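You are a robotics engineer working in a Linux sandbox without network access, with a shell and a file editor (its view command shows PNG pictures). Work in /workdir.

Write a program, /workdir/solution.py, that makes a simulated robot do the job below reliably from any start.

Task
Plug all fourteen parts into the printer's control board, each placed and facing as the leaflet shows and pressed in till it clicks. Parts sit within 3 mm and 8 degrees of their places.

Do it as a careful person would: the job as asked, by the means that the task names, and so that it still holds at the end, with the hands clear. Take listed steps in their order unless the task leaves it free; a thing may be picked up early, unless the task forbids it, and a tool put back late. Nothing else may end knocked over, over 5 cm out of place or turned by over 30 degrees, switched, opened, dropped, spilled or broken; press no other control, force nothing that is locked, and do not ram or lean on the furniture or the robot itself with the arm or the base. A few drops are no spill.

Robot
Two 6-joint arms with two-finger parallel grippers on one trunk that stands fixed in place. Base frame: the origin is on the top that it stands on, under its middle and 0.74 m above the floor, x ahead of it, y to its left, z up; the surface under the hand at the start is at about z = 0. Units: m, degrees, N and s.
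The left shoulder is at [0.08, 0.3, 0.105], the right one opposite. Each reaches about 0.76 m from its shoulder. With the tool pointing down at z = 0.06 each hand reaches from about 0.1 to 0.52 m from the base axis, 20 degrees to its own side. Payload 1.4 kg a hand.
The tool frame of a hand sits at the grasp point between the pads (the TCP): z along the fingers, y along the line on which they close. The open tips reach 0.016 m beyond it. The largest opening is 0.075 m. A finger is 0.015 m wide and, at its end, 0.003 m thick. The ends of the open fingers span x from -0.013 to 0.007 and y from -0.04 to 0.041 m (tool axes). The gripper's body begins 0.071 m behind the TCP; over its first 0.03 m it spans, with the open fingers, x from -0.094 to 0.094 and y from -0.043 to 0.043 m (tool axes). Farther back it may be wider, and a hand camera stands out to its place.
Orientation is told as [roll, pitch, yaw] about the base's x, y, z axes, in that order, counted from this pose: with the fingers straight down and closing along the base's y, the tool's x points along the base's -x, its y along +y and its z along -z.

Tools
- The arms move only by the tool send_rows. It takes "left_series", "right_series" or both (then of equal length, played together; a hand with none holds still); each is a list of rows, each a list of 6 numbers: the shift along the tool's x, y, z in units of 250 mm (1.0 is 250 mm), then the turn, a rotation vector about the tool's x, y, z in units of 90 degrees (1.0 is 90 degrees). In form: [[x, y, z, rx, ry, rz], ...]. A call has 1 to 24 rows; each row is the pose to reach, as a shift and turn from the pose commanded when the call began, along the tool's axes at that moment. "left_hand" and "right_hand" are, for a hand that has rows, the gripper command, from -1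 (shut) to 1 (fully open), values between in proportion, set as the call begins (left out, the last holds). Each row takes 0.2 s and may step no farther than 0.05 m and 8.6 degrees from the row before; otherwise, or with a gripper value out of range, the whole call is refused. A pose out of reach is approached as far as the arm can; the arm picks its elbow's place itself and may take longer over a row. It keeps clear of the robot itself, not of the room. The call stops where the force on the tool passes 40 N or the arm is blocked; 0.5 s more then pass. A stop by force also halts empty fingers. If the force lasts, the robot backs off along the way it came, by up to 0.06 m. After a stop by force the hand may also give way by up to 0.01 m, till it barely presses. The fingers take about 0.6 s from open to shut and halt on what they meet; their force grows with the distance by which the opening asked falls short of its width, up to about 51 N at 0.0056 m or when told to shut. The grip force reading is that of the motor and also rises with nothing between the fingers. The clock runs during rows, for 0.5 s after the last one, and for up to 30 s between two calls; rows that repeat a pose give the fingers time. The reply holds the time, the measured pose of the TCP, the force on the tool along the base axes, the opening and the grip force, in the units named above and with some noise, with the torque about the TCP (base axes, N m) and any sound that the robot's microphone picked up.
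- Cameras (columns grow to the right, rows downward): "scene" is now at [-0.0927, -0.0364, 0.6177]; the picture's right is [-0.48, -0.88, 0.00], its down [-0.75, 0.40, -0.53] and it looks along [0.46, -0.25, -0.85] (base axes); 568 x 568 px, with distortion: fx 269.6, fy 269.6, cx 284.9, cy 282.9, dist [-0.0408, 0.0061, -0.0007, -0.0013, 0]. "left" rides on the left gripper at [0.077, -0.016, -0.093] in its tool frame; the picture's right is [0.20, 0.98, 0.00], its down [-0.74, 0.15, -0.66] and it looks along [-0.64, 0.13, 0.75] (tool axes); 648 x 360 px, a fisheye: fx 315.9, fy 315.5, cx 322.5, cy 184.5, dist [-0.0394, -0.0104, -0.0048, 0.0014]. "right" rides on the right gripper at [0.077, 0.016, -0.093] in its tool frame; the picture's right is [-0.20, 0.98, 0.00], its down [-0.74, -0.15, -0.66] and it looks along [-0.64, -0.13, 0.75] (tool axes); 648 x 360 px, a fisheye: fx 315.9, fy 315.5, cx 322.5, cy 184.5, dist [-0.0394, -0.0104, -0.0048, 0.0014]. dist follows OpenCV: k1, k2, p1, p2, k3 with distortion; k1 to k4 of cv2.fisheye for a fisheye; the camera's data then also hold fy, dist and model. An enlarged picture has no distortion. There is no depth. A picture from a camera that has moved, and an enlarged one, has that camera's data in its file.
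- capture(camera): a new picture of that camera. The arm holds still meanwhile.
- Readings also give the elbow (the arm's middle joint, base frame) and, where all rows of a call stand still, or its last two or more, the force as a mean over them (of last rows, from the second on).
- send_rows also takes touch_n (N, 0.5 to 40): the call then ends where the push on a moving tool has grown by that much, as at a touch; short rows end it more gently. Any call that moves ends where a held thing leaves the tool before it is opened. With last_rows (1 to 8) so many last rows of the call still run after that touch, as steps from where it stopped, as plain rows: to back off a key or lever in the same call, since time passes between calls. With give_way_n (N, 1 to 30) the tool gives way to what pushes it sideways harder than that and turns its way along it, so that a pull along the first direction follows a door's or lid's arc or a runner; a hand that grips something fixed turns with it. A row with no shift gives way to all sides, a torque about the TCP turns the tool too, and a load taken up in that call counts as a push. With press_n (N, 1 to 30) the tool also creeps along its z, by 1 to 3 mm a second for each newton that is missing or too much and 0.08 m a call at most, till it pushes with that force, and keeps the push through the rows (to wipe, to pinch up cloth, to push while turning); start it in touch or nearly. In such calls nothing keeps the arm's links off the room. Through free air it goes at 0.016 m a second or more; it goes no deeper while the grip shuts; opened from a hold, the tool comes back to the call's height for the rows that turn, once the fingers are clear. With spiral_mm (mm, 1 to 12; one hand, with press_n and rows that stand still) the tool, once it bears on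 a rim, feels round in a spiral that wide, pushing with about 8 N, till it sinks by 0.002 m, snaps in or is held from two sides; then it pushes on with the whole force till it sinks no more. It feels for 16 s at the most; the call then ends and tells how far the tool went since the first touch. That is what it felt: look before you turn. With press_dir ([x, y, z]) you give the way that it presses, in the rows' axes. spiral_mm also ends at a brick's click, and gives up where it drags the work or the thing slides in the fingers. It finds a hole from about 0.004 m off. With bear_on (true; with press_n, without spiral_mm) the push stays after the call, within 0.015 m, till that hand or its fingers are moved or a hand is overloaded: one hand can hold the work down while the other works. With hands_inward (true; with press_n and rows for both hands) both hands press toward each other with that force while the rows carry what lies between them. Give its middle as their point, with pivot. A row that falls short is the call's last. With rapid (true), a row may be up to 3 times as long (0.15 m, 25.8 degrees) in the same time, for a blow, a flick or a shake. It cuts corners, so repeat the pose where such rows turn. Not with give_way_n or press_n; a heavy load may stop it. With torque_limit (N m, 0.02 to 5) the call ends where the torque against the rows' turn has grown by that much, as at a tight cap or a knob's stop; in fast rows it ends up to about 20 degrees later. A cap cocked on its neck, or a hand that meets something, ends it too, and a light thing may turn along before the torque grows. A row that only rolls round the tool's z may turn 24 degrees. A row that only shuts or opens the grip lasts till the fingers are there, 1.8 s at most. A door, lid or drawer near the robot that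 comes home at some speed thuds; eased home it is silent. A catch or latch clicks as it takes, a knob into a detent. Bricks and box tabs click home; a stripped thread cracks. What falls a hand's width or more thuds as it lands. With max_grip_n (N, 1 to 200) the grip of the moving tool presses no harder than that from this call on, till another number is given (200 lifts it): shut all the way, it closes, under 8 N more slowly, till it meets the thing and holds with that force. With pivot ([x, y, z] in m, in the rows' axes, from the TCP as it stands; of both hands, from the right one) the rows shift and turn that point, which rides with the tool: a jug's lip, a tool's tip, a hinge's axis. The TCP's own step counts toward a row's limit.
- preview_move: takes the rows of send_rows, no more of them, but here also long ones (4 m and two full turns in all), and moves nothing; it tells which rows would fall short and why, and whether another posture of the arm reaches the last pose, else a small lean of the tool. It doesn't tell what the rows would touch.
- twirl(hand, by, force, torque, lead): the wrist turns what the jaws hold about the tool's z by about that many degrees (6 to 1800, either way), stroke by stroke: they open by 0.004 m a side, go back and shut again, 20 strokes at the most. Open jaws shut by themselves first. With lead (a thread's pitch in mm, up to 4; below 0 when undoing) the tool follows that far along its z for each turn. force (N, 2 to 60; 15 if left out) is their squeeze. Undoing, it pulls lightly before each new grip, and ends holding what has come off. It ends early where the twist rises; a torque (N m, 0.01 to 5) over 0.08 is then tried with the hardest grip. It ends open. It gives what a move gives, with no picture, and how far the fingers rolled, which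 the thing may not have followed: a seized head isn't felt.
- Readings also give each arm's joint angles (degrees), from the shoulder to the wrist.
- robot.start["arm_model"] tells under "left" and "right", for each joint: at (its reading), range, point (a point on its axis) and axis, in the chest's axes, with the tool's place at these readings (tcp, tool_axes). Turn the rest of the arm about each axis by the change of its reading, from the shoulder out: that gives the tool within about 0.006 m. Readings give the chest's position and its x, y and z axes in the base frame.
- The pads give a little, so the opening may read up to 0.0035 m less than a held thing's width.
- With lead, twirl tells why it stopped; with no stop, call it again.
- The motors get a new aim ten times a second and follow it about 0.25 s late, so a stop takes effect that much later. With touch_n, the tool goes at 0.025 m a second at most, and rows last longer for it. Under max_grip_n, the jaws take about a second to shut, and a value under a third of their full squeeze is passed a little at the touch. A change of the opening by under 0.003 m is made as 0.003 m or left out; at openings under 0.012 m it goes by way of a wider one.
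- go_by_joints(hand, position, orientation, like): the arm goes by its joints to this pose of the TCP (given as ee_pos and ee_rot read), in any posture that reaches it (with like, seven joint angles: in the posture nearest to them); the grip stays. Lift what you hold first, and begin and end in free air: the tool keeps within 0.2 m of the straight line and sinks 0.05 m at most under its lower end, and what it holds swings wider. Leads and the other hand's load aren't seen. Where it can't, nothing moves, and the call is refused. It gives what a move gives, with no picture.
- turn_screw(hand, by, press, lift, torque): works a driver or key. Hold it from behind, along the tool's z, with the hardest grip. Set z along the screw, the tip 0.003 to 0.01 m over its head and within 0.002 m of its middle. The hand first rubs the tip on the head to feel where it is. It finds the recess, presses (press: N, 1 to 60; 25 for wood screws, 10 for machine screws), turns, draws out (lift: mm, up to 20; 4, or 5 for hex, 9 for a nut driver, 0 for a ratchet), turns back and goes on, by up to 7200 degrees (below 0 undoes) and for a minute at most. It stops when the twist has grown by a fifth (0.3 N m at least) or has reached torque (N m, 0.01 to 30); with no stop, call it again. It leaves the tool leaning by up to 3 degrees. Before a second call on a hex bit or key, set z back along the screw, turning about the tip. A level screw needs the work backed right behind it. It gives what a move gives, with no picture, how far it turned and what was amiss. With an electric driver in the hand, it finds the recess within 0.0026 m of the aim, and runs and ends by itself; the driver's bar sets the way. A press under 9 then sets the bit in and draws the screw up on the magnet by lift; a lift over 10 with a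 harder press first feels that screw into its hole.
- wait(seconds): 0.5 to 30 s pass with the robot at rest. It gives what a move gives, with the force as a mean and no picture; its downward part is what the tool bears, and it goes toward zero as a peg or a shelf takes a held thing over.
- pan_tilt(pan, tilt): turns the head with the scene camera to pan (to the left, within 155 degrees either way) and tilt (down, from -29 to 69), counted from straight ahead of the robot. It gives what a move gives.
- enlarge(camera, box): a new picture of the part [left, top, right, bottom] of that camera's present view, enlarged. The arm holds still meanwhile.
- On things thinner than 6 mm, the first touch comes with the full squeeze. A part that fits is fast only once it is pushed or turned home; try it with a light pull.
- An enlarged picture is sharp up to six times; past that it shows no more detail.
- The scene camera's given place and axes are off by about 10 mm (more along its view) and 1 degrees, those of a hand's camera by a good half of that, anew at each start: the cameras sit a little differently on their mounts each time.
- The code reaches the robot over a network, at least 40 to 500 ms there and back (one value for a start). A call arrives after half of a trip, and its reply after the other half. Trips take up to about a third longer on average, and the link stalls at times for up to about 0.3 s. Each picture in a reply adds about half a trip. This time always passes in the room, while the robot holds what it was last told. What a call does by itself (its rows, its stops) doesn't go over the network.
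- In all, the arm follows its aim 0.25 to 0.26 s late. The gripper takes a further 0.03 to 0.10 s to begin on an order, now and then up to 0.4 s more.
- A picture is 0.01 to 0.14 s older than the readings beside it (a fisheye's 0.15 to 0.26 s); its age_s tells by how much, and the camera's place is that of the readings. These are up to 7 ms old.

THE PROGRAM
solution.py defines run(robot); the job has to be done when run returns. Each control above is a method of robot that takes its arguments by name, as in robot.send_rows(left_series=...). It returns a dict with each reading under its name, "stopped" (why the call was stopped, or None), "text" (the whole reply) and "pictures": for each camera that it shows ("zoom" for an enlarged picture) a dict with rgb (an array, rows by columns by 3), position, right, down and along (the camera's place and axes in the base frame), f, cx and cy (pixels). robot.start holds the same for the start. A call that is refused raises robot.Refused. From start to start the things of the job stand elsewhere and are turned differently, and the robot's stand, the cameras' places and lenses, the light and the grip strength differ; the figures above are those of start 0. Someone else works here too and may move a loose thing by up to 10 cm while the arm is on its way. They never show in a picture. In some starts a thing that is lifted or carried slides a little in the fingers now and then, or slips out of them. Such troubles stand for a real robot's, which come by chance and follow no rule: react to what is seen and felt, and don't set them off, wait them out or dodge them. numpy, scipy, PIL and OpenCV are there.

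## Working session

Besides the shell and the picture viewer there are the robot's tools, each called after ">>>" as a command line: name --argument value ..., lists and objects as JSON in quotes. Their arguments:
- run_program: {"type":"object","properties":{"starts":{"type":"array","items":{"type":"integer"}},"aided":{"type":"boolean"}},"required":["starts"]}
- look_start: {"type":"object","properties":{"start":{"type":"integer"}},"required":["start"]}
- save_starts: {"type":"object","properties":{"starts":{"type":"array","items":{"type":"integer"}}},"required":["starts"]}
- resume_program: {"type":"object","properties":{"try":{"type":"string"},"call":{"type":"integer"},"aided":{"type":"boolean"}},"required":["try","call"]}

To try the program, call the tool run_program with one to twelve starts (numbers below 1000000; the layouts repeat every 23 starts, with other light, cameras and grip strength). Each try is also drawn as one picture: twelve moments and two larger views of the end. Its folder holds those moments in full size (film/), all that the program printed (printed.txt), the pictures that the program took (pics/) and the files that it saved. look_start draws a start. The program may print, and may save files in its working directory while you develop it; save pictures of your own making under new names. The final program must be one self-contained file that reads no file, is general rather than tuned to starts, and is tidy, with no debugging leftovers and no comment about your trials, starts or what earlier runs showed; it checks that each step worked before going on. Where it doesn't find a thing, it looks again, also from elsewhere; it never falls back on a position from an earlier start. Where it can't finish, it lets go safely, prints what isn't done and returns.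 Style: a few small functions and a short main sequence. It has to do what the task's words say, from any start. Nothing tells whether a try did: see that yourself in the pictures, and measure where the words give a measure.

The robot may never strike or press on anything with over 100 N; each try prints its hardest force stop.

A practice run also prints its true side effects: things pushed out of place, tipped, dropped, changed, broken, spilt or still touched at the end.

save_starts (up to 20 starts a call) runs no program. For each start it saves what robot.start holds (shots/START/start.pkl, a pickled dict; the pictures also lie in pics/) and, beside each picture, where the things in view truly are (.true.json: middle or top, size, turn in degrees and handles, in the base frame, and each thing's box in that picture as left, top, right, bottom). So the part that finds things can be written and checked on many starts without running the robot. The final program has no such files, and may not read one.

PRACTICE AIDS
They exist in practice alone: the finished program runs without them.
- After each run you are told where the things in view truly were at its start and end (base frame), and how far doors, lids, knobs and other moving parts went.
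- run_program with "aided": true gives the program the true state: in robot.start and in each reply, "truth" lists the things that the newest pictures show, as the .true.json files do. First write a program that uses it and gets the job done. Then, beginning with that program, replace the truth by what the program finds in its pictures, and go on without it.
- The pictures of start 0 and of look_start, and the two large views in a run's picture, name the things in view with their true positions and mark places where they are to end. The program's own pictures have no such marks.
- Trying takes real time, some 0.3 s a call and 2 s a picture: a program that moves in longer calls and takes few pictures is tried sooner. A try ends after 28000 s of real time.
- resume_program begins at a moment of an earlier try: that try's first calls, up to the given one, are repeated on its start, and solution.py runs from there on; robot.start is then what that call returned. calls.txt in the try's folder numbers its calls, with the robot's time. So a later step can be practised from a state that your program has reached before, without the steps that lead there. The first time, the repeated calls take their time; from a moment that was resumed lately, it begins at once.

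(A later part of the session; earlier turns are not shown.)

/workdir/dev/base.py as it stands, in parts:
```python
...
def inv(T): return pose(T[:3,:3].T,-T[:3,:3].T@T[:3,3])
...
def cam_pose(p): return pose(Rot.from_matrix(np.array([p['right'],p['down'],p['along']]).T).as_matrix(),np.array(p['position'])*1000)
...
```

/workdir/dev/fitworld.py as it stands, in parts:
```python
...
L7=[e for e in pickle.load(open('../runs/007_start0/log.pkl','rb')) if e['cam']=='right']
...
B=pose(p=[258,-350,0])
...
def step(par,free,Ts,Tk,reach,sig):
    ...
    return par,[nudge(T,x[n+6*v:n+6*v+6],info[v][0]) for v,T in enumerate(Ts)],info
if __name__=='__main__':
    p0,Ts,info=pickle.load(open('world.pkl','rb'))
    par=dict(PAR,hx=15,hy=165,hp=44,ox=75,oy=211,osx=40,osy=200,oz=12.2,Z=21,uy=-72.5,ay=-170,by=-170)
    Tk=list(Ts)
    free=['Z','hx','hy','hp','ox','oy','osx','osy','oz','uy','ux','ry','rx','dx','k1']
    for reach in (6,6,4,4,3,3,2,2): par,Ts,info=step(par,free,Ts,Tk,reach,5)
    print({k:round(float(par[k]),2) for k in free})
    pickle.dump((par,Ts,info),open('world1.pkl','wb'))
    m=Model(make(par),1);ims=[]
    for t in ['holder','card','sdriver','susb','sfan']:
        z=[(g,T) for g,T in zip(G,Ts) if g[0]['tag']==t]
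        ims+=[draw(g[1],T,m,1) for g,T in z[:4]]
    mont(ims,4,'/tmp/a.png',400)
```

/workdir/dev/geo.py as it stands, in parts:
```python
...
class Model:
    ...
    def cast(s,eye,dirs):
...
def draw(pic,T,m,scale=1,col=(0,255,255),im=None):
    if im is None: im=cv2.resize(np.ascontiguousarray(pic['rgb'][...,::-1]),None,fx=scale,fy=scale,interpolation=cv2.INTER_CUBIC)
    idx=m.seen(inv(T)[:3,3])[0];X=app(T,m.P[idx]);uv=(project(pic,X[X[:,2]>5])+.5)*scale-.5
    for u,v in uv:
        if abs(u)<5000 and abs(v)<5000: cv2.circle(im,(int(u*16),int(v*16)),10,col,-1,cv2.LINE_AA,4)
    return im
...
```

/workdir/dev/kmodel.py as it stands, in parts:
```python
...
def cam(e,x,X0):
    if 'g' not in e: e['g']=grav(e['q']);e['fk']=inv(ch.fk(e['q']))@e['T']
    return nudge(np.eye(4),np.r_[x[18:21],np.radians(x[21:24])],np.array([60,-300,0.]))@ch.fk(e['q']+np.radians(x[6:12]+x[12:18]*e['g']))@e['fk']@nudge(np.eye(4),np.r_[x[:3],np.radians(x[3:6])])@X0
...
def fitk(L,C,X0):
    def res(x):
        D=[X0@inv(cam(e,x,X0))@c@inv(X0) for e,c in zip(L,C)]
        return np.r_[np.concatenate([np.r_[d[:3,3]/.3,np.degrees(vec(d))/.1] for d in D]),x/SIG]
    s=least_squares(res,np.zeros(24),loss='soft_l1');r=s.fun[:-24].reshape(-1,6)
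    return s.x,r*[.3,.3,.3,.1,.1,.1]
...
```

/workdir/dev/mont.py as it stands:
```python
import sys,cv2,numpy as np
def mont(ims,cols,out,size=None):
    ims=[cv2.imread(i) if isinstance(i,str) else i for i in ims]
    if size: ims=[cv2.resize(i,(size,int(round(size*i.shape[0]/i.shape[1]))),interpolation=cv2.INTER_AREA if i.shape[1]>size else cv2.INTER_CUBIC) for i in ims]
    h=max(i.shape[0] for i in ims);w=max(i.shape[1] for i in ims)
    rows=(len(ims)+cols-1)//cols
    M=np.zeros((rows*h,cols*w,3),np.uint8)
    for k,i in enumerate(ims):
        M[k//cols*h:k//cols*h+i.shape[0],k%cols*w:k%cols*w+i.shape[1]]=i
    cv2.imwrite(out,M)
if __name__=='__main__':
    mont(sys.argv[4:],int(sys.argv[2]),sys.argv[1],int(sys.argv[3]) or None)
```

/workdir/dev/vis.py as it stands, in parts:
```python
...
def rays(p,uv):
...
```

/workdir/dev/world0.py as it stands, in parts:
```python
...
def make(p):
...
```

View /tmp/a.png

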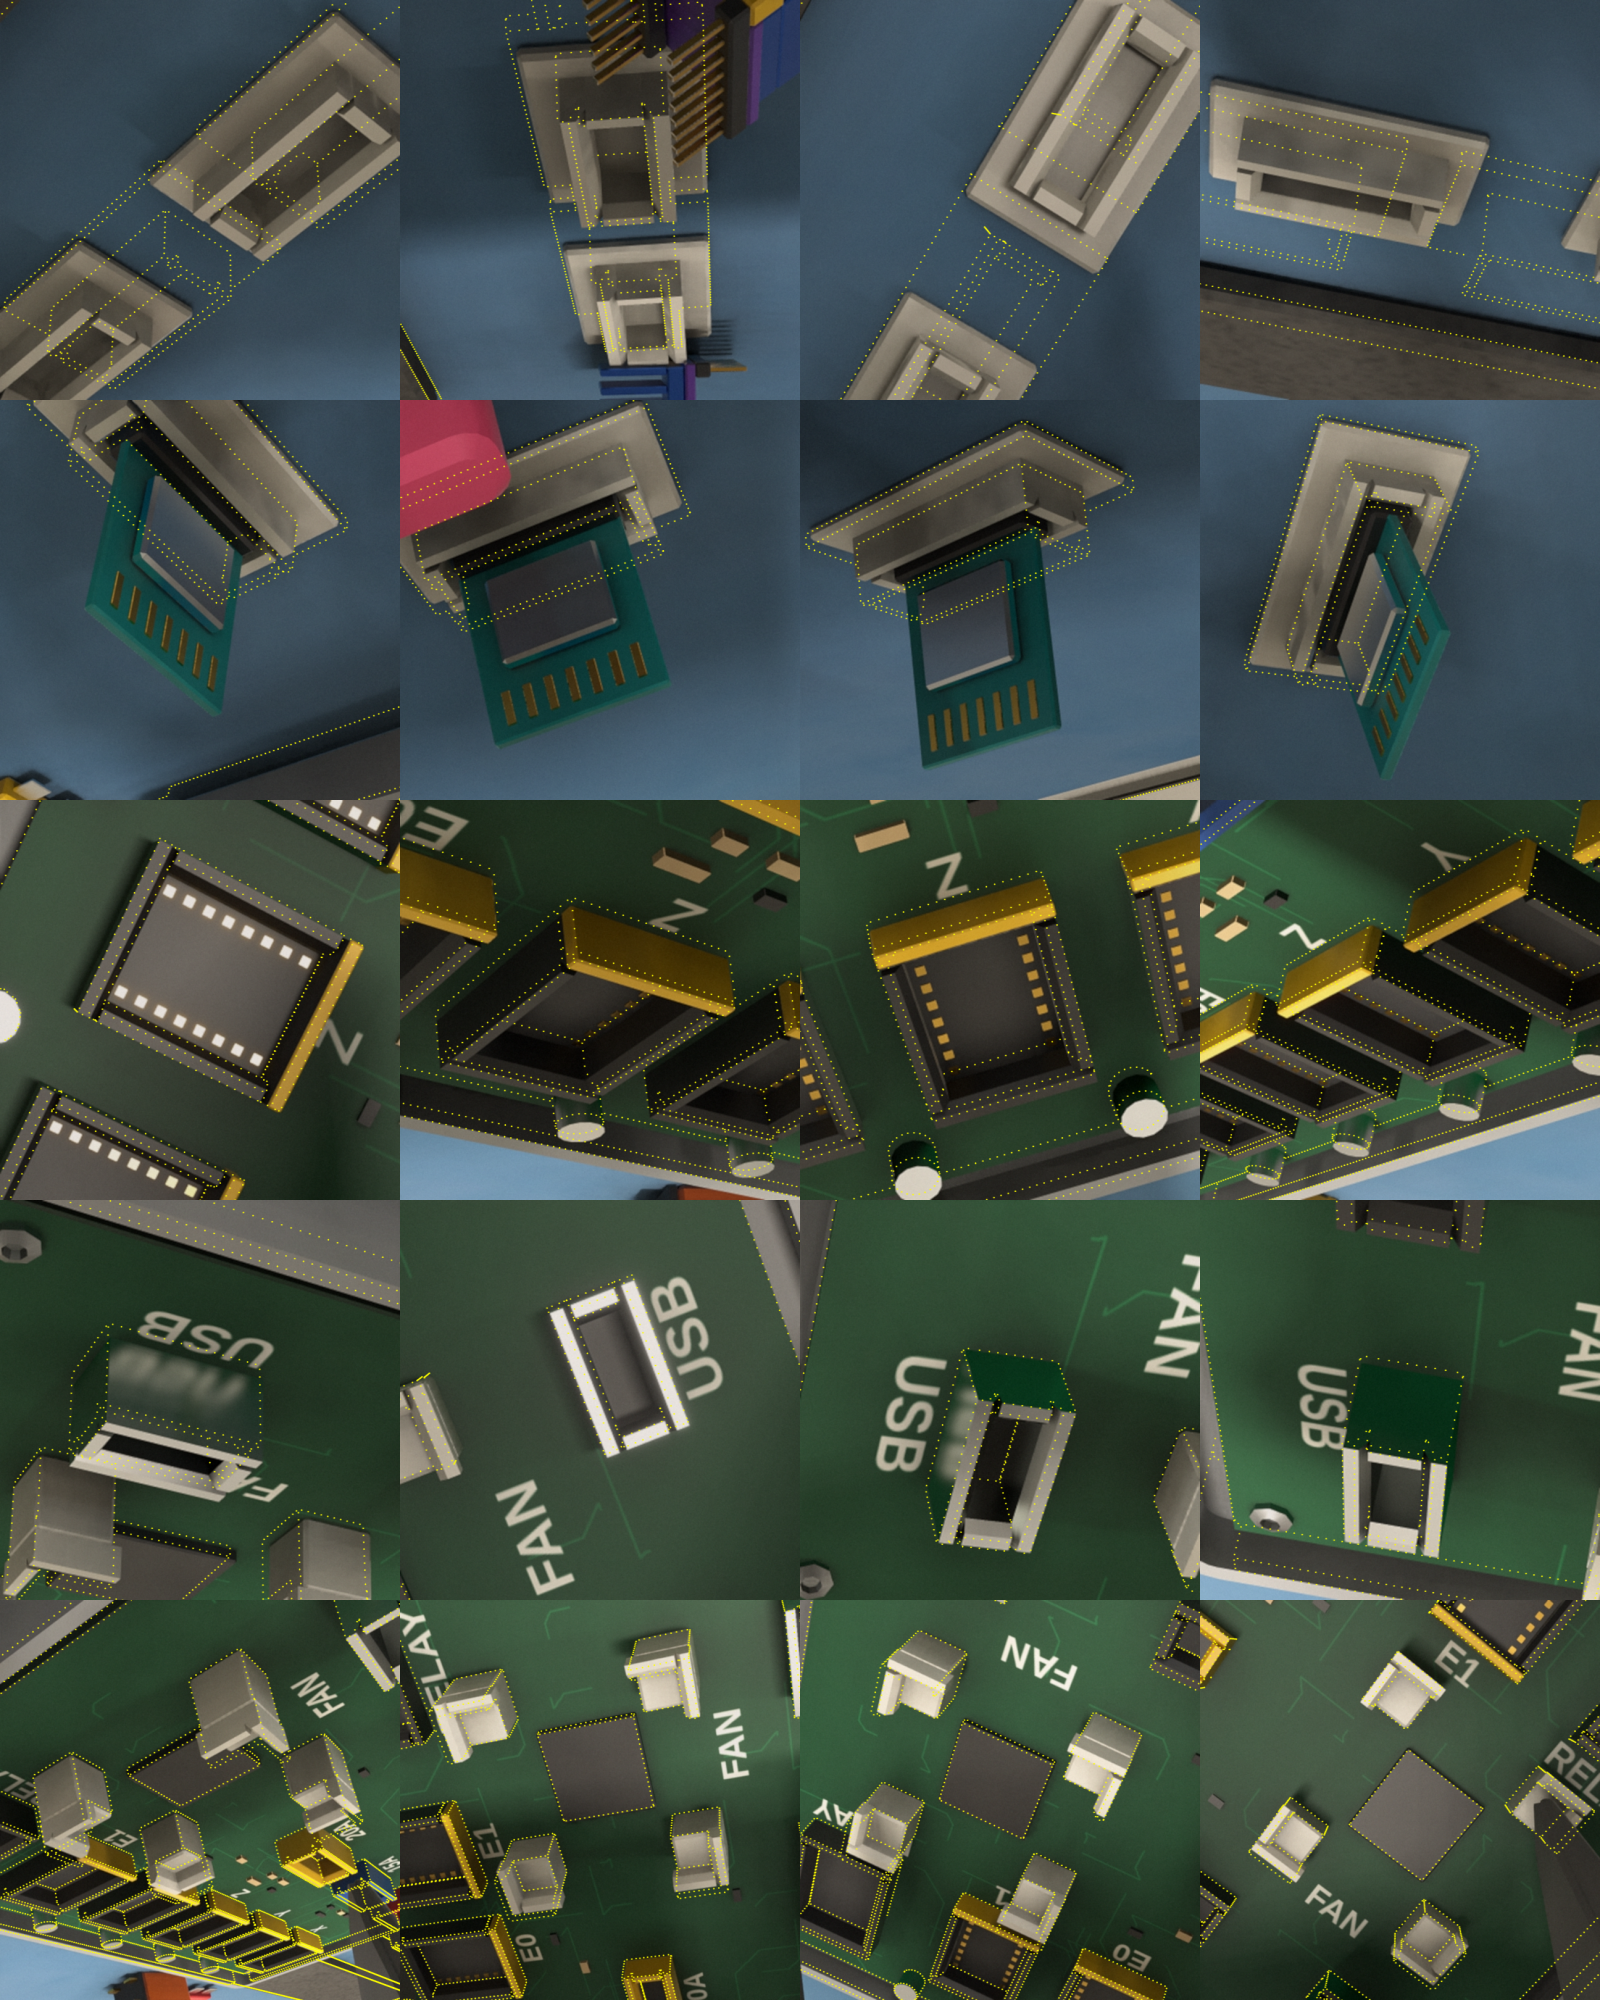

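```bash
cd /workdir/dev; python - <<'E'
s=open('fitworld.py').read()
a=s.index("if __name__")
s=s[:a]+'''if __name__=='__main__':
    par,Ts,info=pickle.load(open('world1.pkl','rb'))
    par.update(hy=150,hp=45,ah=6,hh=7,bh=9,asx=12,asy=30,hsx=11.4,hsy=25,bsx=10.4,bsy=18,hm=11,hz=10)
    def kin():
        X0=inv(G[0][0]['T'])@cam_pose(G[0][0]);x,r=kmodel.fitk([g[0] for g in G],[B@inv(T) for T in Ts],X0);print(x.reshape(4,6),np.median(abs(r),0))
        return [inv(kmodel.cam(g[0],x,X0))@B for g in G]
    Ts=Tk=kin()
    free=['Z','hx','hy','hp','ox','oy','osx','osy','oz','uy','ux','ry','rx','dx','k1','hh','ah','bh','hz']
    for reach in (6,4,4,3,3,2): par,Ts,info=step(par,free,Ts,Tk,reach,1)
    Tk=kin()
    free=[k for k in par if k not in('mw','ml','mx','my','kf','w','hw','lead','leadv','fl')]
    for reach in (2,2,2,1,1,1,1): par,Ts,info=step(par,free,Ts,Tk,reach,1)
    Tk=kin()
    print({k:round(float(par[k]),2) for k in free})
    pickle.dump((par,Ts,info),open('world2.pkl','wb'))
    m=Model(make(par),1);ims=[]
    for t in ['holder','card','sfuse']:
        z=[(g,T) for g,T in zip(G,Ts) if g[0]['tag']==t]
        ims+=[draw(g[1],T,m,1) for g,T in z[:4]]
    mont(ims,4,'/tmp/a.png',400)
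'''
open('fitworld.py','w').write(s)
E
export OMP_NUM_THREADS=1 OPENBLAS_NUM_THREADS=1; time python fitworld.py
```

```text
[[ 1.36  1.98  1.28 -0.09 -0.12 -0.23]
 [ 0.01 -0.02  0.7   0.55 -0.11 -2.  ]
 [-0.    0.06 -0.03  0.87  1.11  8.5 ]
 [ 6.56  1.58 -1.56 -0.01 -0.97  0.  ]] [0.5  0.48 0.61 0.17 0.18 0.19]
6 0.951
4 0.647
4 0.58
3 0.51
3 0.482
2 0.415
[[ 1.44  1.99  1.22 -0.13 -0.15 -0.24]
 [-0.03  0.08  0.72  0.54 -0.06 -1.99]
 [-0.    0.04 -0.04  0.79  1.08  1.28]
 [ 6.54  1.95 -1.52  0.05 -1.01 -0.  ]] [0.34 0.3  0.26 0.1  0.1  0.14]
2 0.392
2 0.354
2 0.344
1 0.295
1 0.29
1 0.288
1 0.287
[[ 1.47  1.91  1.47 -0.14 -0.14 -0.32]
 [-0.04  0.15  0.5   0.6  -0.07 -1.93]
 [-0.    0.04 -0.02  0.75  1.07  1.24]
 [ 6.38  1.96 -1.39  0.05 -1.04 -0.  ]] [0.37 0.32 0.19 0.09 0.1  0.13]
{'Z': 23.4, 'pw': 136.02, 'pl': 200.06, 'mr': 11.13, 'm0': 6.56, 'mi': 0.4, 'dx': 41.84, 'dy': 76.0, 'dp': 30.0, 'dsx': 26.04, 'dsy': 20.55, 'dh': 6.09, 'cx': 63.04, 'cy': 60.97, 'ch': 5.46, 'cr': 3.07, 'rx': 42.01, 'ry': -81.05, 'rsx': 28.84, 'rsy': 21.61, 'rh': 6.86, 'fx': -3.03, 'fy': 78.04, 'fp': 36.04, 'fsx': 11.19, 'fsy': 24.8, 'fh': 7.07, 'tx': -47.04, 'ty': 72.0, 'tp': 46.01, 'tsx': 19.74, 'tsy': 27.77, 'th': 7.02, 'wx': -47.01, 'wy': -22.03, 'wsx': 11.51, 'wsy': 29.73, 'wh': 6.86, 'ux': -47.08, 'uy': -72.11, 'usx': 10.3, 'usy': 17.79, 'uh': 9.96, 'nx': -3.04, 'ny': -56.08, 'chh': 1.68, 'chs': 19.3, 'px': 17.91, 'ph': 9.38, 'ps': 9.78, 'lx': 17.42, 'll': 10.85, 'li': 20.64, 'lw': 2.23, 'lh': 14.92, 'kx': 76.15, 'ky': 108.14, 'kw': 3.18, 'k1': 2.97, 'hx': 14.99, 'hy': 149.7, 'hp': 45.19, 'hh': 7.39, 'hsx': 11.39, 'hsy': 25.75, 'ax': 10.08, 'ay': -170.47, 'ah': 6.73, 'asx': 12.08, 'asy': 30.04, 'bx': -45.19, 'by': -170.54, 'bh': 9.62, 'bsx': 10.57, 'bsy': 18.05, 'hz': 9.54, 'hm': 10.06,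 'ox': 75.45, 'oy': 211.24, 'oz': 12.85, 'osx': 39.91, 'osy': 200.21}
real	2m27.071s
user	2m26.002s
sys	0m1.012s
```

View /tmp/a.png

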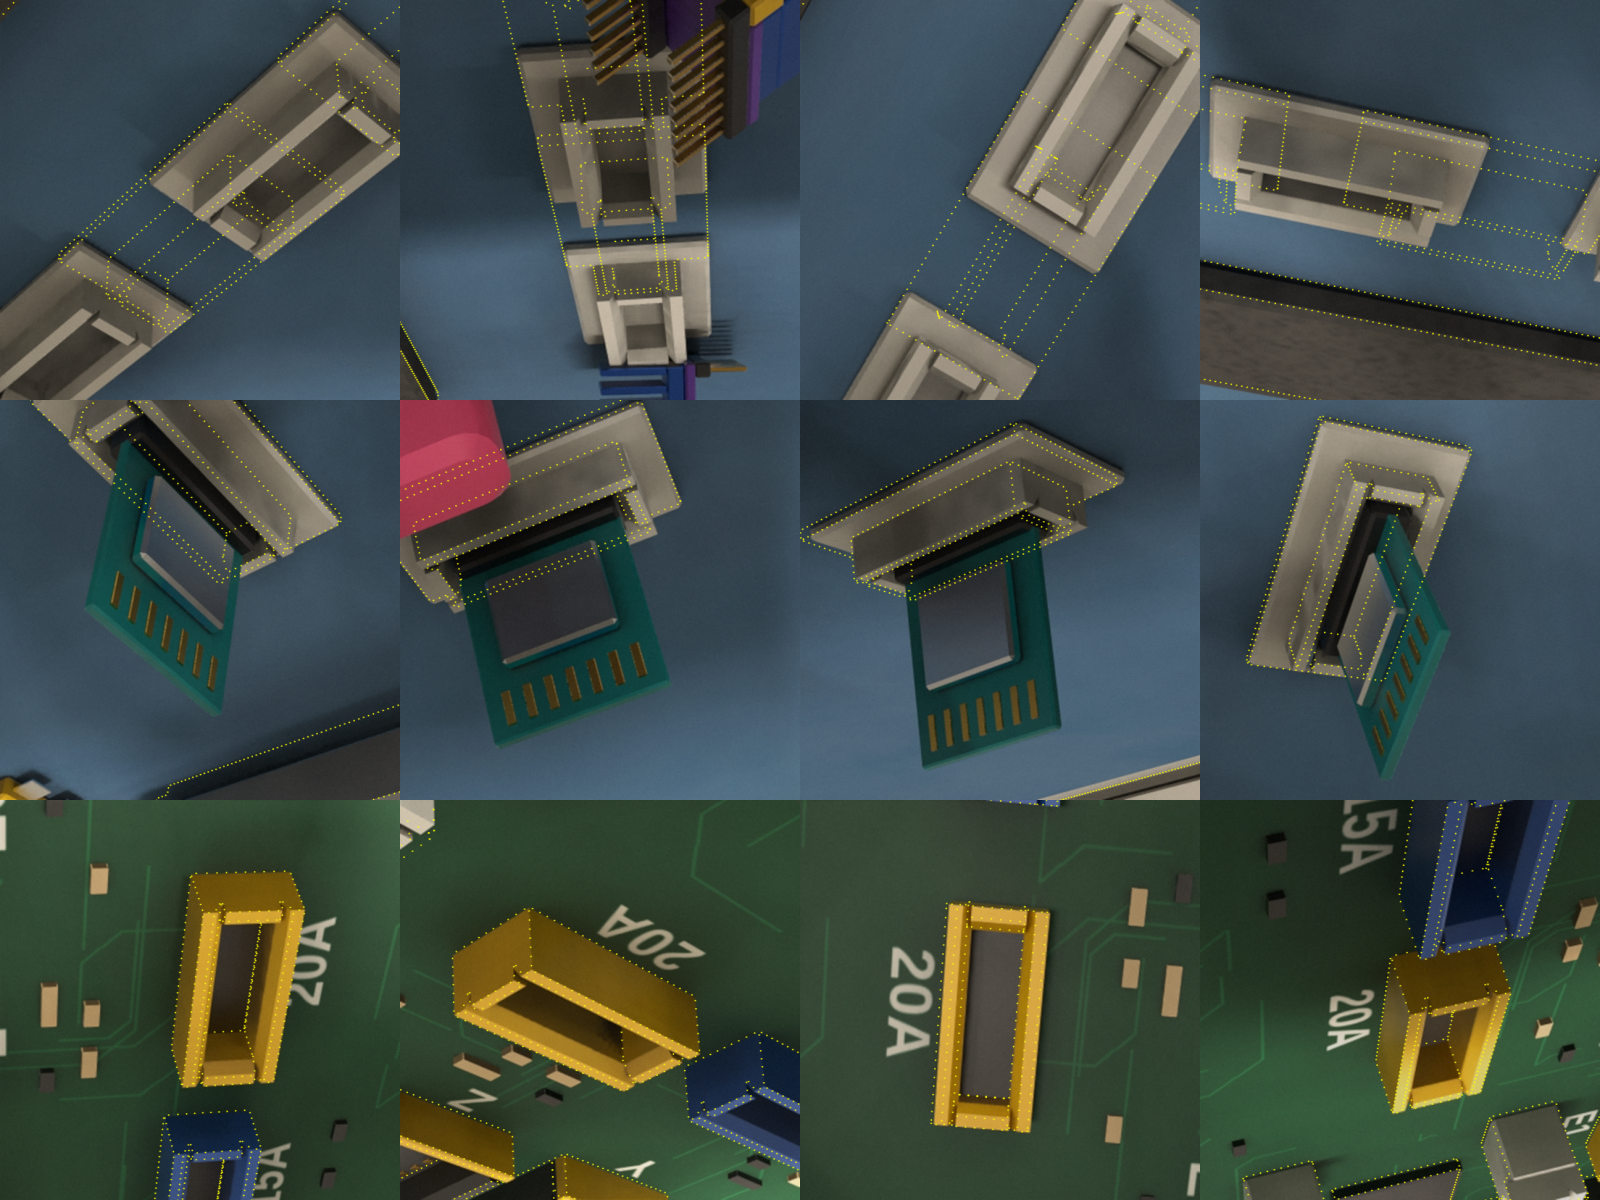

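```bash
cd /workdir/dev; cat > col1.py <<'E'
from fitworld import *
par,Ts,info=pickle.load(open('world2.pkl','rb'))
z=[(g,T) for g,T in zip(G,Ts) if g[0]['tag']=='holder'];g,T=z[2];C=inv(T)
for uv in [(285,115),(255,225),(170,330)]:
    d=C[:3,:3]@rays(g[1],np.array(uv)*648/400);print(C[:3,3]+d*(17-C[2,3])/d[2])
m=Model(make(par),5);st={}
for g,T in zip(G,Ts):
    e=g[1];C=inv(T);uv=np.stack(np.meshgrid(np.arange(4,648,12),np.arange(4,648,12)),-1).reshape(-1,2)
    if g[0]['tag'][0]!='s' and g[0]['tag']!='board': continue
    k=m.cast(C[:3,3],rays(e,uv)@C[:3,:3].T)[0];im=cv2.GaussianBlur(e['rgb'].astype(np.float32),(0,0),1)
    for c in set(m.colour[k]): st.setdefault(c,[]).append(im[uv[:,1],uv[:,0]][(m.colour[k]==c)&(e['m'][uv[:,1],uv[:,0]]==0)])
for c,v in st.items():
    v=np.vstack(v);l=np.log(v+6);ab=np.stack([l[:,0]-l[:,1],l[:,2]-l[:,1]],1)
    print(c,len(v),np.percentile(ab,[10,50,90],0).T.ravel(),np.percentile(v.max(1),[10,50,90]))
pickle.dump({id_:[B@inv(T) for T in Ts[len(L7)//2:]] for id_ in ['C']},open('c008b.pkl','wb'))
E
export OMP_NUM_THREADS=1 OPENBLAS_NUM_THREADS=1; time python col1.py
```

```text
[ 18.2  220.78  17.  ]
[ 14.09 234.49  17.  ]
[ 16.51 252.04  17.  ]
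white 8793 [-0.03  0.05  0.08 -0.18 -0.12  0.02] [ 60.1  104.11 187.53]
blue 1525 [-0.55 -0.33 -0.22  0.28  0.41  0.49] [ 36.72  76.46 137.72]
pcb 80470 [-0.43 -0.33 -0.18 -0.38 -0.32 -0.23] [ 46.49  70.02 102.4 ]
red 428 [ 0.64  0.94  1.15 -0.17 -0.07 -0.01] [ 67.25 132.3  203.25]
yellow 4675 [ 0.1   0.25  0.29 -1.73 -1.18 -0.64] [ 57.08 108.39 211.79]
air 8987 [ 0.02  0.05  0.06 -0.12 -0.08 -0.04] [116.49 207.39 238.37]
floor 9444 [ 0.01  0.06  0.13 -0.28 -0.09 -0.06] [ 34.31  67.58 106.59]
black 11237 [-0.15  0.05  0.09 -0.26 -0.12 -0.07] [12.56 33.97 80.34]
chip 1371 [ 0.02  0.05  0.07 -0.12 -0.08 -0.06] [ 46.52  72.98 105.74]
green 4032 [-0.8  -0.61 -0.43 -0.72 -0.6  -0.46] [ 44.24  79.49 155.02]
cap 784 [-0.91 -0.02  0.04 -0.55 -0.12 -0.06] [ 33.48  94.35 215.42]
mat 35809 [-0.27 -0.24 -0.11  0.13  0.15  0.17] [ 70.05 122.38 164.91]
steel 2225 [-1.26 -0.03  0.04 -0.58 -0.15 -0.06] [ 29.14  61.56 192.48]
case 12277 [-0.02  0.03  0.04 -0.1  -0.06 -0.04] [ 40.9   87.4  164.67]
foam 625 [-0.24  0.06  0.08 -0.12 -0.1   0.15] [ 53.85  88.5  134.19]
brown 3 [-0.1  -0.08 -0.04  0.01  0.04  0.06] [106.71 172.79 186.26]
real	0m2.515s
user	0m2.209s
sys	0m0.341s
```

```bash
cd /workdir/dev; python mont.py /tmp/a.png 5 400 $(for i in $(seq 0 19); do echo ../shots/$i/pics/000_right.png; done); python mont.py /tmp/b.png 7 284 $(for i in $(seq 0 19); do echo ../shots/$i/pics/000_scene.png; done); python mont.py /tmp/c.png 1 2000 /tmp/a.png /tmp/b.png
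```

```text
(no output)
```

View /tmp/c.png

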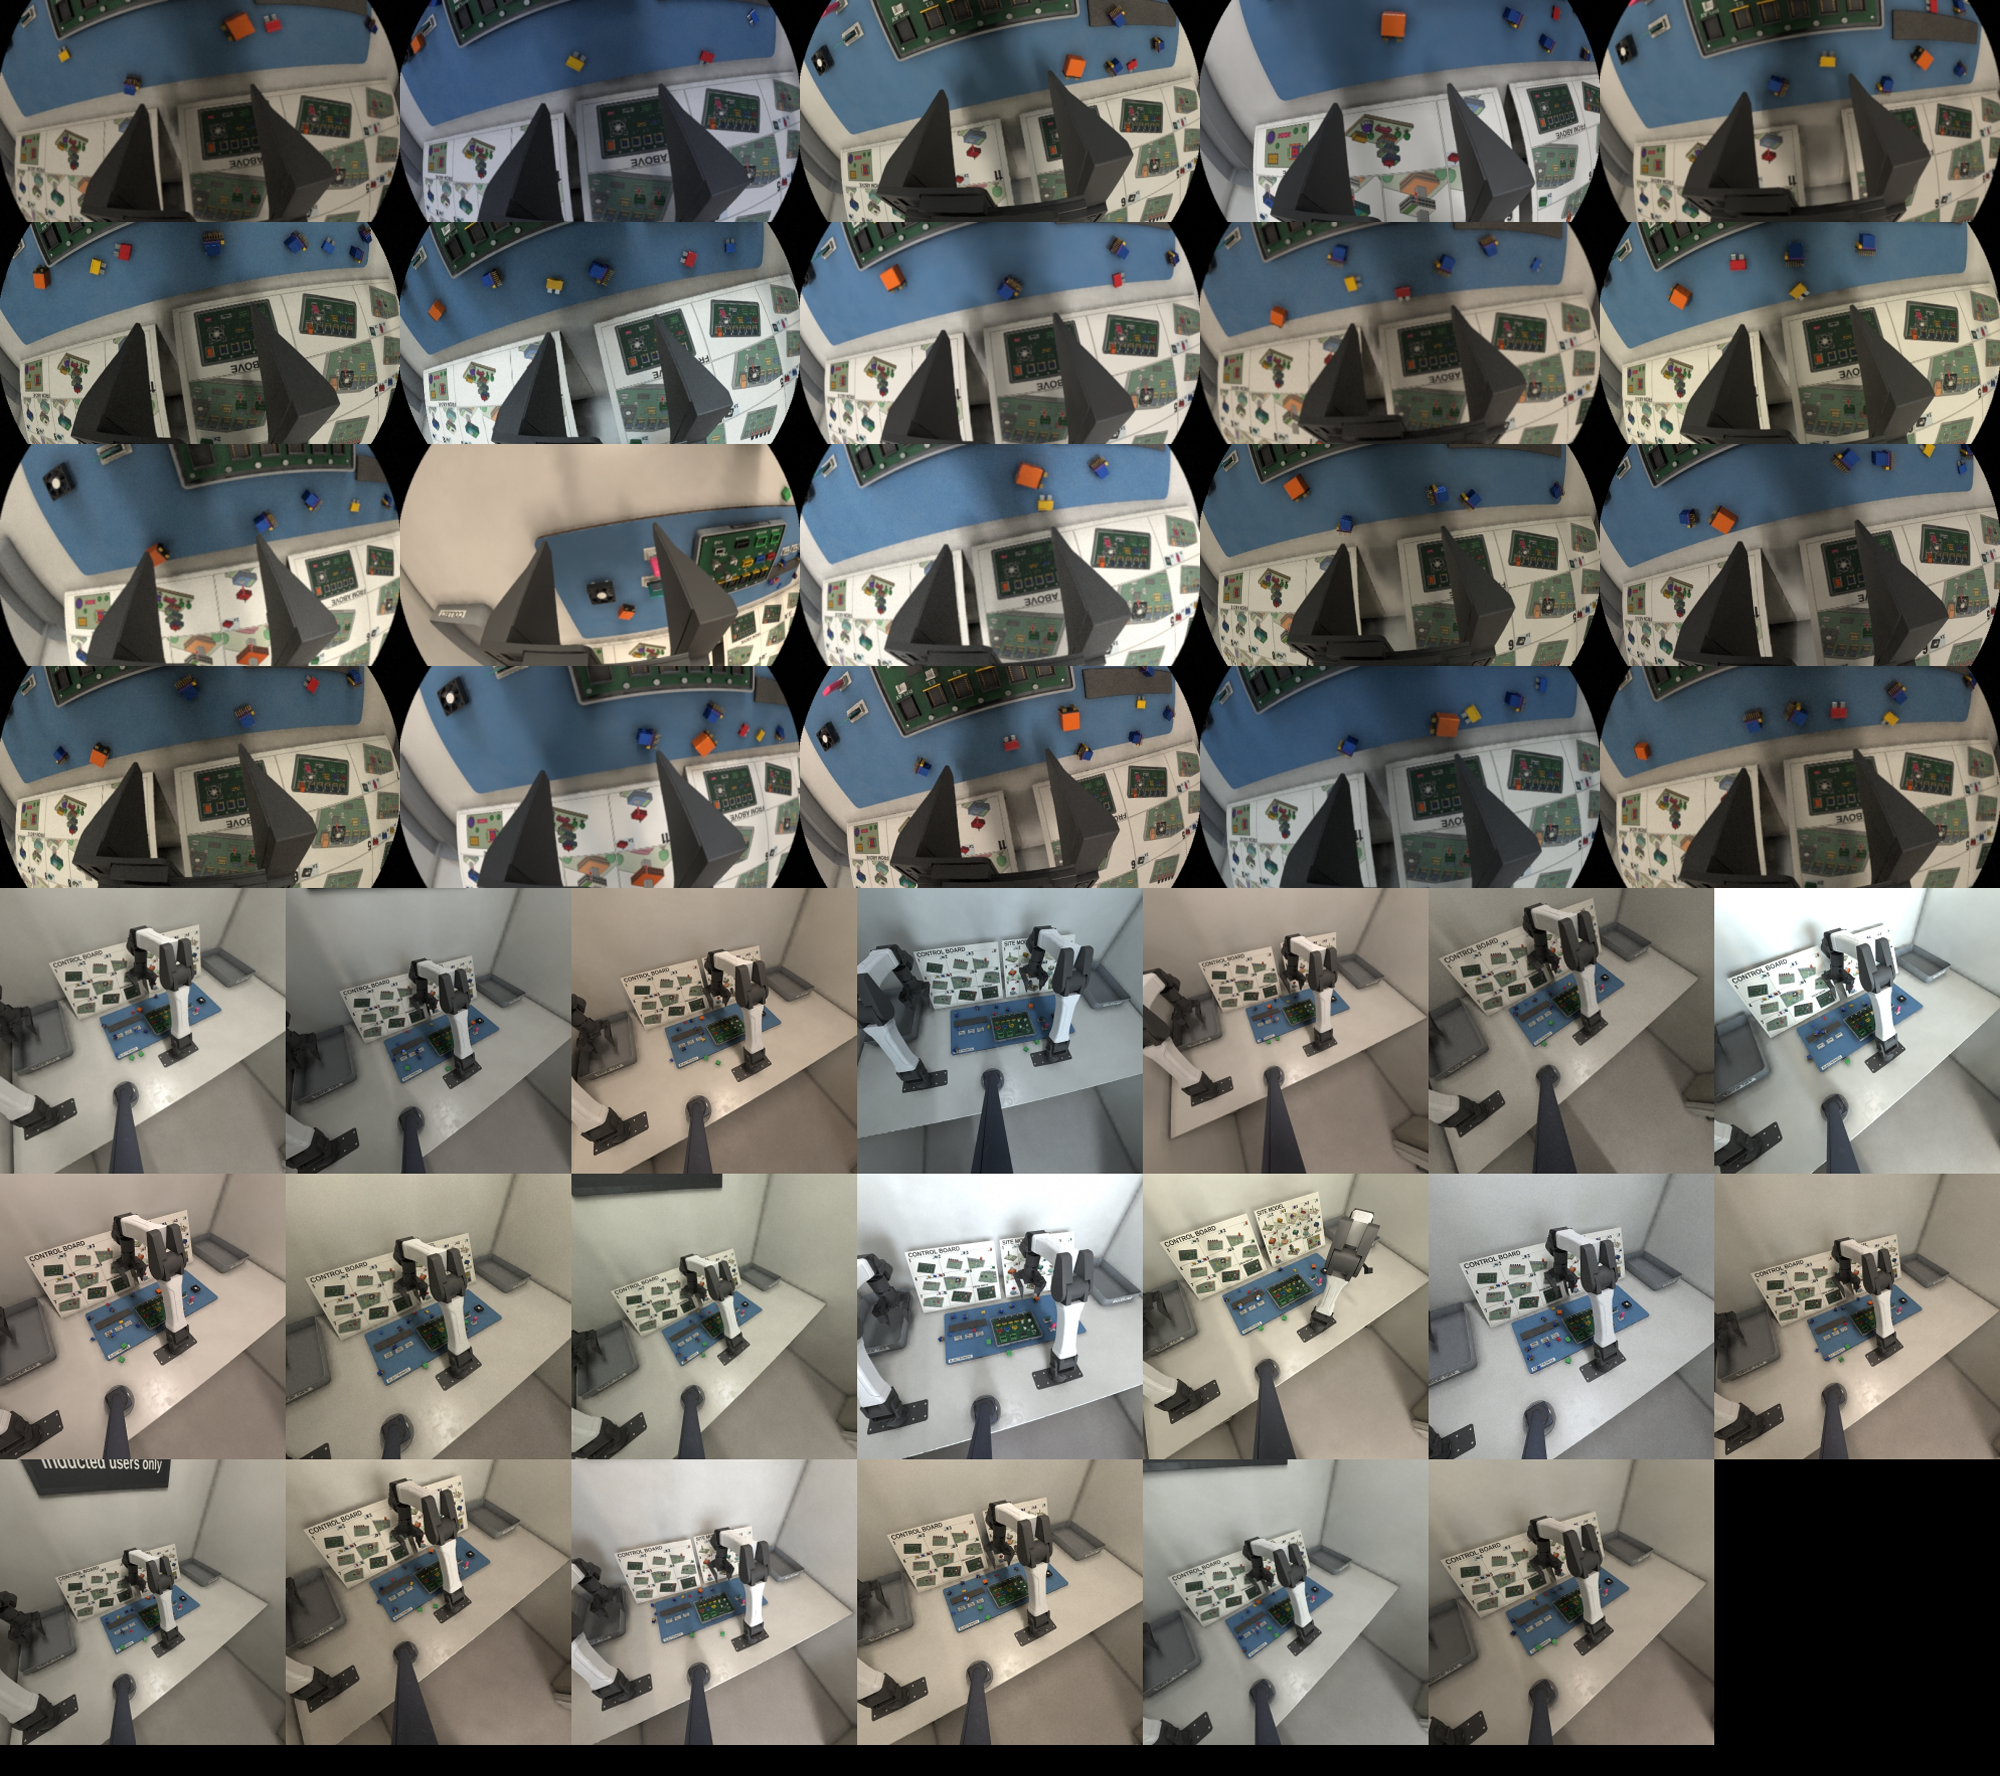

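```bash
cd /workdir/dev; cat > col2.py <<'E'
from vis import *
np.set_printoptions(precision=2,suppress=True,linewidth=170)
def mode(ab,c,r):
    c=np.array(c,float)
    for k in (r,r,r*.6,r*.4,.05,.05): 
        s=np.linalg.norm(ab-c,axis=1)<k
        if s.sum()<5: break
        c=np.median(ab[s],0)
    return c,s
for i in range(20):
    S=pickle.load(open(f'../shots/{i}/start.pkl','rb'));o=[]
    for cam in ('right','scene'):
        im=cv2.GaussianBlur(S['pictures'][cam]['rgb'].astype(np.float32),(0,0),1.5).reshape(-1,3);im=im[(im.max(1)>50)&(im.max(1)<245)]
        l=np.log(im+6);ab=np.stack([l[:,0]-l[:,1],l[:,2]-l[:,1]],1)
        g,s=mode(ab,(0,-.03),.2);m,t=mode(ab,g+(-.36,.28),.2)
        o+=[g,m-g,np.array([np.median(im[s,1]),np.median(im[t,2])]).round()]
    print(i,*o)
L=pickle.load(open('../runs/008_start0/log.pkl','rb'))
for e in L[20::9]:
        im=cv2.GaussianBlur(e['rgb'].astype(np.float32),(0,0),1.5).reshape(-1,3);im=im[(im.max(1)>50)&(im.max(1)<245)]
        l=np.log(im+6);ab=np.stack([l[:,0]-l[:,1],l[:,2]-l[:,1]],1)
        g,s=mode(ab,(0.04,-.1),.1);m,t=mode(ab,(-.3,.2),.15);print(e['tag'],e['box'] is None,g,s.sum(),m,t.sum(),np.median(im[t,2]) if t.any() else 0)
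E
python col2.py
```

```text
0 [ 0.06 -0.11] [-0.32  0.28] [123.  96.] [ 0.02 -0.08] [-0.3   0.26] [146. 126.]
1 [-0.02  0.06] [-0.32  0.26] [127. 111.] [ 0.   -0.05] [-0.3   0.26] [123.  92.]
2 [ 0.04 -0.1 ] [-0.3   0.26] [136. 125.] [ 0.09 -0.12] [-0.3   0.25] [138. 104.]
3 [ 0.01 -0.02] [-0.31  0.26] [151. 108.] [-0.06  0.01] [-0.31  0.26] [138. 106.]
4 [ 0.06 -0.12] [-0.31  0.27] [122. 113.] [ 0.08 -0.09] [-0.3   0.26] [131. 114.]
5 [ 0.02 -0.1 ] [-0.32  0.27] [144. 112.] [ 0.04 -0.09] [-0.31  0.27] [119.  97.]
6 [-0.03 -0.02] [-0.3   0.23] [171.  98.] [-0.02 -0.04] [-0.3   0.26] [173. 137.]
7 [ 0.03 -0.06] [-0.31  0.27] [167. 144.] [ 0.08 -0.09] [-0.3   0.26] [147. 119.]
8 [ 0.07 -0.11] [-0.31  0.27] [142. 106.] [ 0.05 -0.12] [-0.3   0.26] [150. 104.]
9 [ 0.04 -0.14] [-0.31  0.27] [149. 118.] [ 0.01 -0.1 ] [-0.3   0.26] [157. 117.]
10 [ 0.04 -0.1 ] [-0.3   0.25] [156. 106.] [-0.01 -0.01] [-0.3   0.25] [179. 130.]
11 [ 0.09 -0.12] [-0.3   0.26] [173. 110.] [ 0.04 -0.11] [-0.3   0.26] [164. 126.]
12 [ 0.02 -0.05] [-0.31  0.26] [146. 165.] [-0.01 -0.01] [-0.31  0.26] [168. 138.]
13 [ 0.05 -0.13] [-0.3   0.26] [128.  91.] [ 0.07 -0.11] [-0.29  0.25] [142. 109.]
14 [ 0.05 -0.1 ] [-0.32  0.27] [136. 106.] [ 0.03 -0.09] [-0.3   0.26] [141. 110.]
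15 [ 0.05 -0.13] [-0.3   0.26] [133.  90.] [ 0.07 -0.12] [-0.3   0.25] [130.  94.]
16 [ 0.03 -0.05] [-0.29  0.23] [170. 108.] [ 0.03 -0.05] [-0.28  0.23] [171. 114.]
17 [ 0.07 -0.1 ] [-0.31  0.27] [133. 125.] [ 0.07 -0.12] [-0.3   0.26] [150. 115.]
18 [-0.03 -0.01] [-0.32  0.28] [126.  95.] [-0.01 -0.05] [-0.3   0.26] [151. 109.]
19 [ 0.07 -0.13] [-0.3   0.26] [127.  89.] [ 0.06 -0.1 ] [-0.3   0.25] [131.  92.]
('finger', 0) False [ 0.05 -0.1 ] 232637 [-0.26  0.17] 25102 94.87648
driver False [ 0.06 -0.06] 8477 [-0.24  0.16] 278789 79.18294
driver2 True [ 0.06 -0.11] 75399 [-0.26  0.17] 58642 92.77704
driver2 False [ 0.06 -0.13] 54803 [-0.25  0.15] 246514 114.62692
relay True [ 0.06 -0.11] 93786 [-0.24  0.15] 24721 91.949425
fuse False [ 0.08 -0.13] 17318 [-0.23  0.13] 284612 83.65155
fuse True [ 0.06 -0.11] 86792 [-0.24  0.15] 42529 70.207756
term False [ 0.05 -0.09] 295512 [-0.25  0.16] 30207 113.593094
card True [ 0.06 -0.11] 69765 [-0.26  0.16] 62522 83.0163
card False [ 0.05 -0.1 ] 69718 [-0.25  0.17] 257884 116.538635
stick True [ 0.05 -0.1 ] 105992 [-0.25  0.16] 36557 81.18348
stick False [ 0.05 -0.1 ] 132652 [-0.25  0.17] 208939 130.44083
fan True [ 0.06 -0.1 ] 96597 [-0.26  0.16] 69072 89.815575
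holder False [ 0.07 -0.13] 87226 [-0.25  0.15] 236031 89.41096
sdriver True [ 0.06 -0.11] 81959 [-0.25  0.16] 18952 115.789566
srelay False [ 0.03 -0.06] 101001 [-0.26  0.16] 67823 147.15486
sfuse True [ 0.05 -0.1 ] 78189 [-0.26  0.16] 31158 96.219894
sfuse False [ 0.05 -0.1 ] 2746 [-0.3   0.33] 396 97.006836
sterm True [ 0.05 -0.1 ] 79700 [-0.24  0.15] 25640 83.54786
scard False [ 0.03 -0.06] 63938 [-0.24  0.15] 13028 148.42828
susb True [ 0.05 -0.1 ] 104141 [-0.26  0.17] 17782 94.16304
sfan False [ 0.05 -0.08] 77174 [-0.26  0.15] 1660 159.20053
```

```bash
cd /workdir/dev; cat > v3.py <<'E'
from geo import *
from mont import mont
L=pickle.load(open('../runs/008_start0/log.pkl','rb'))
ims=[]
for t,ks in [('driver',(1,2,3,5)),('relay',(0,1,2,5)),('fuse',(0,2,4,5)),('term',(1,5,6)),('fan',(0,))]:
    z=[e for e in L if e['tag']==t and e['box'] is not None]
    ims+=[(255*(z[k]['rgb'][60:590,60:590,::-1]/255.)**.7).astype(np.uint8) for k in ks]
mont(ims,4,'/tmp/a.png',440)
E
python v3.py
```

```text
(no output)
```

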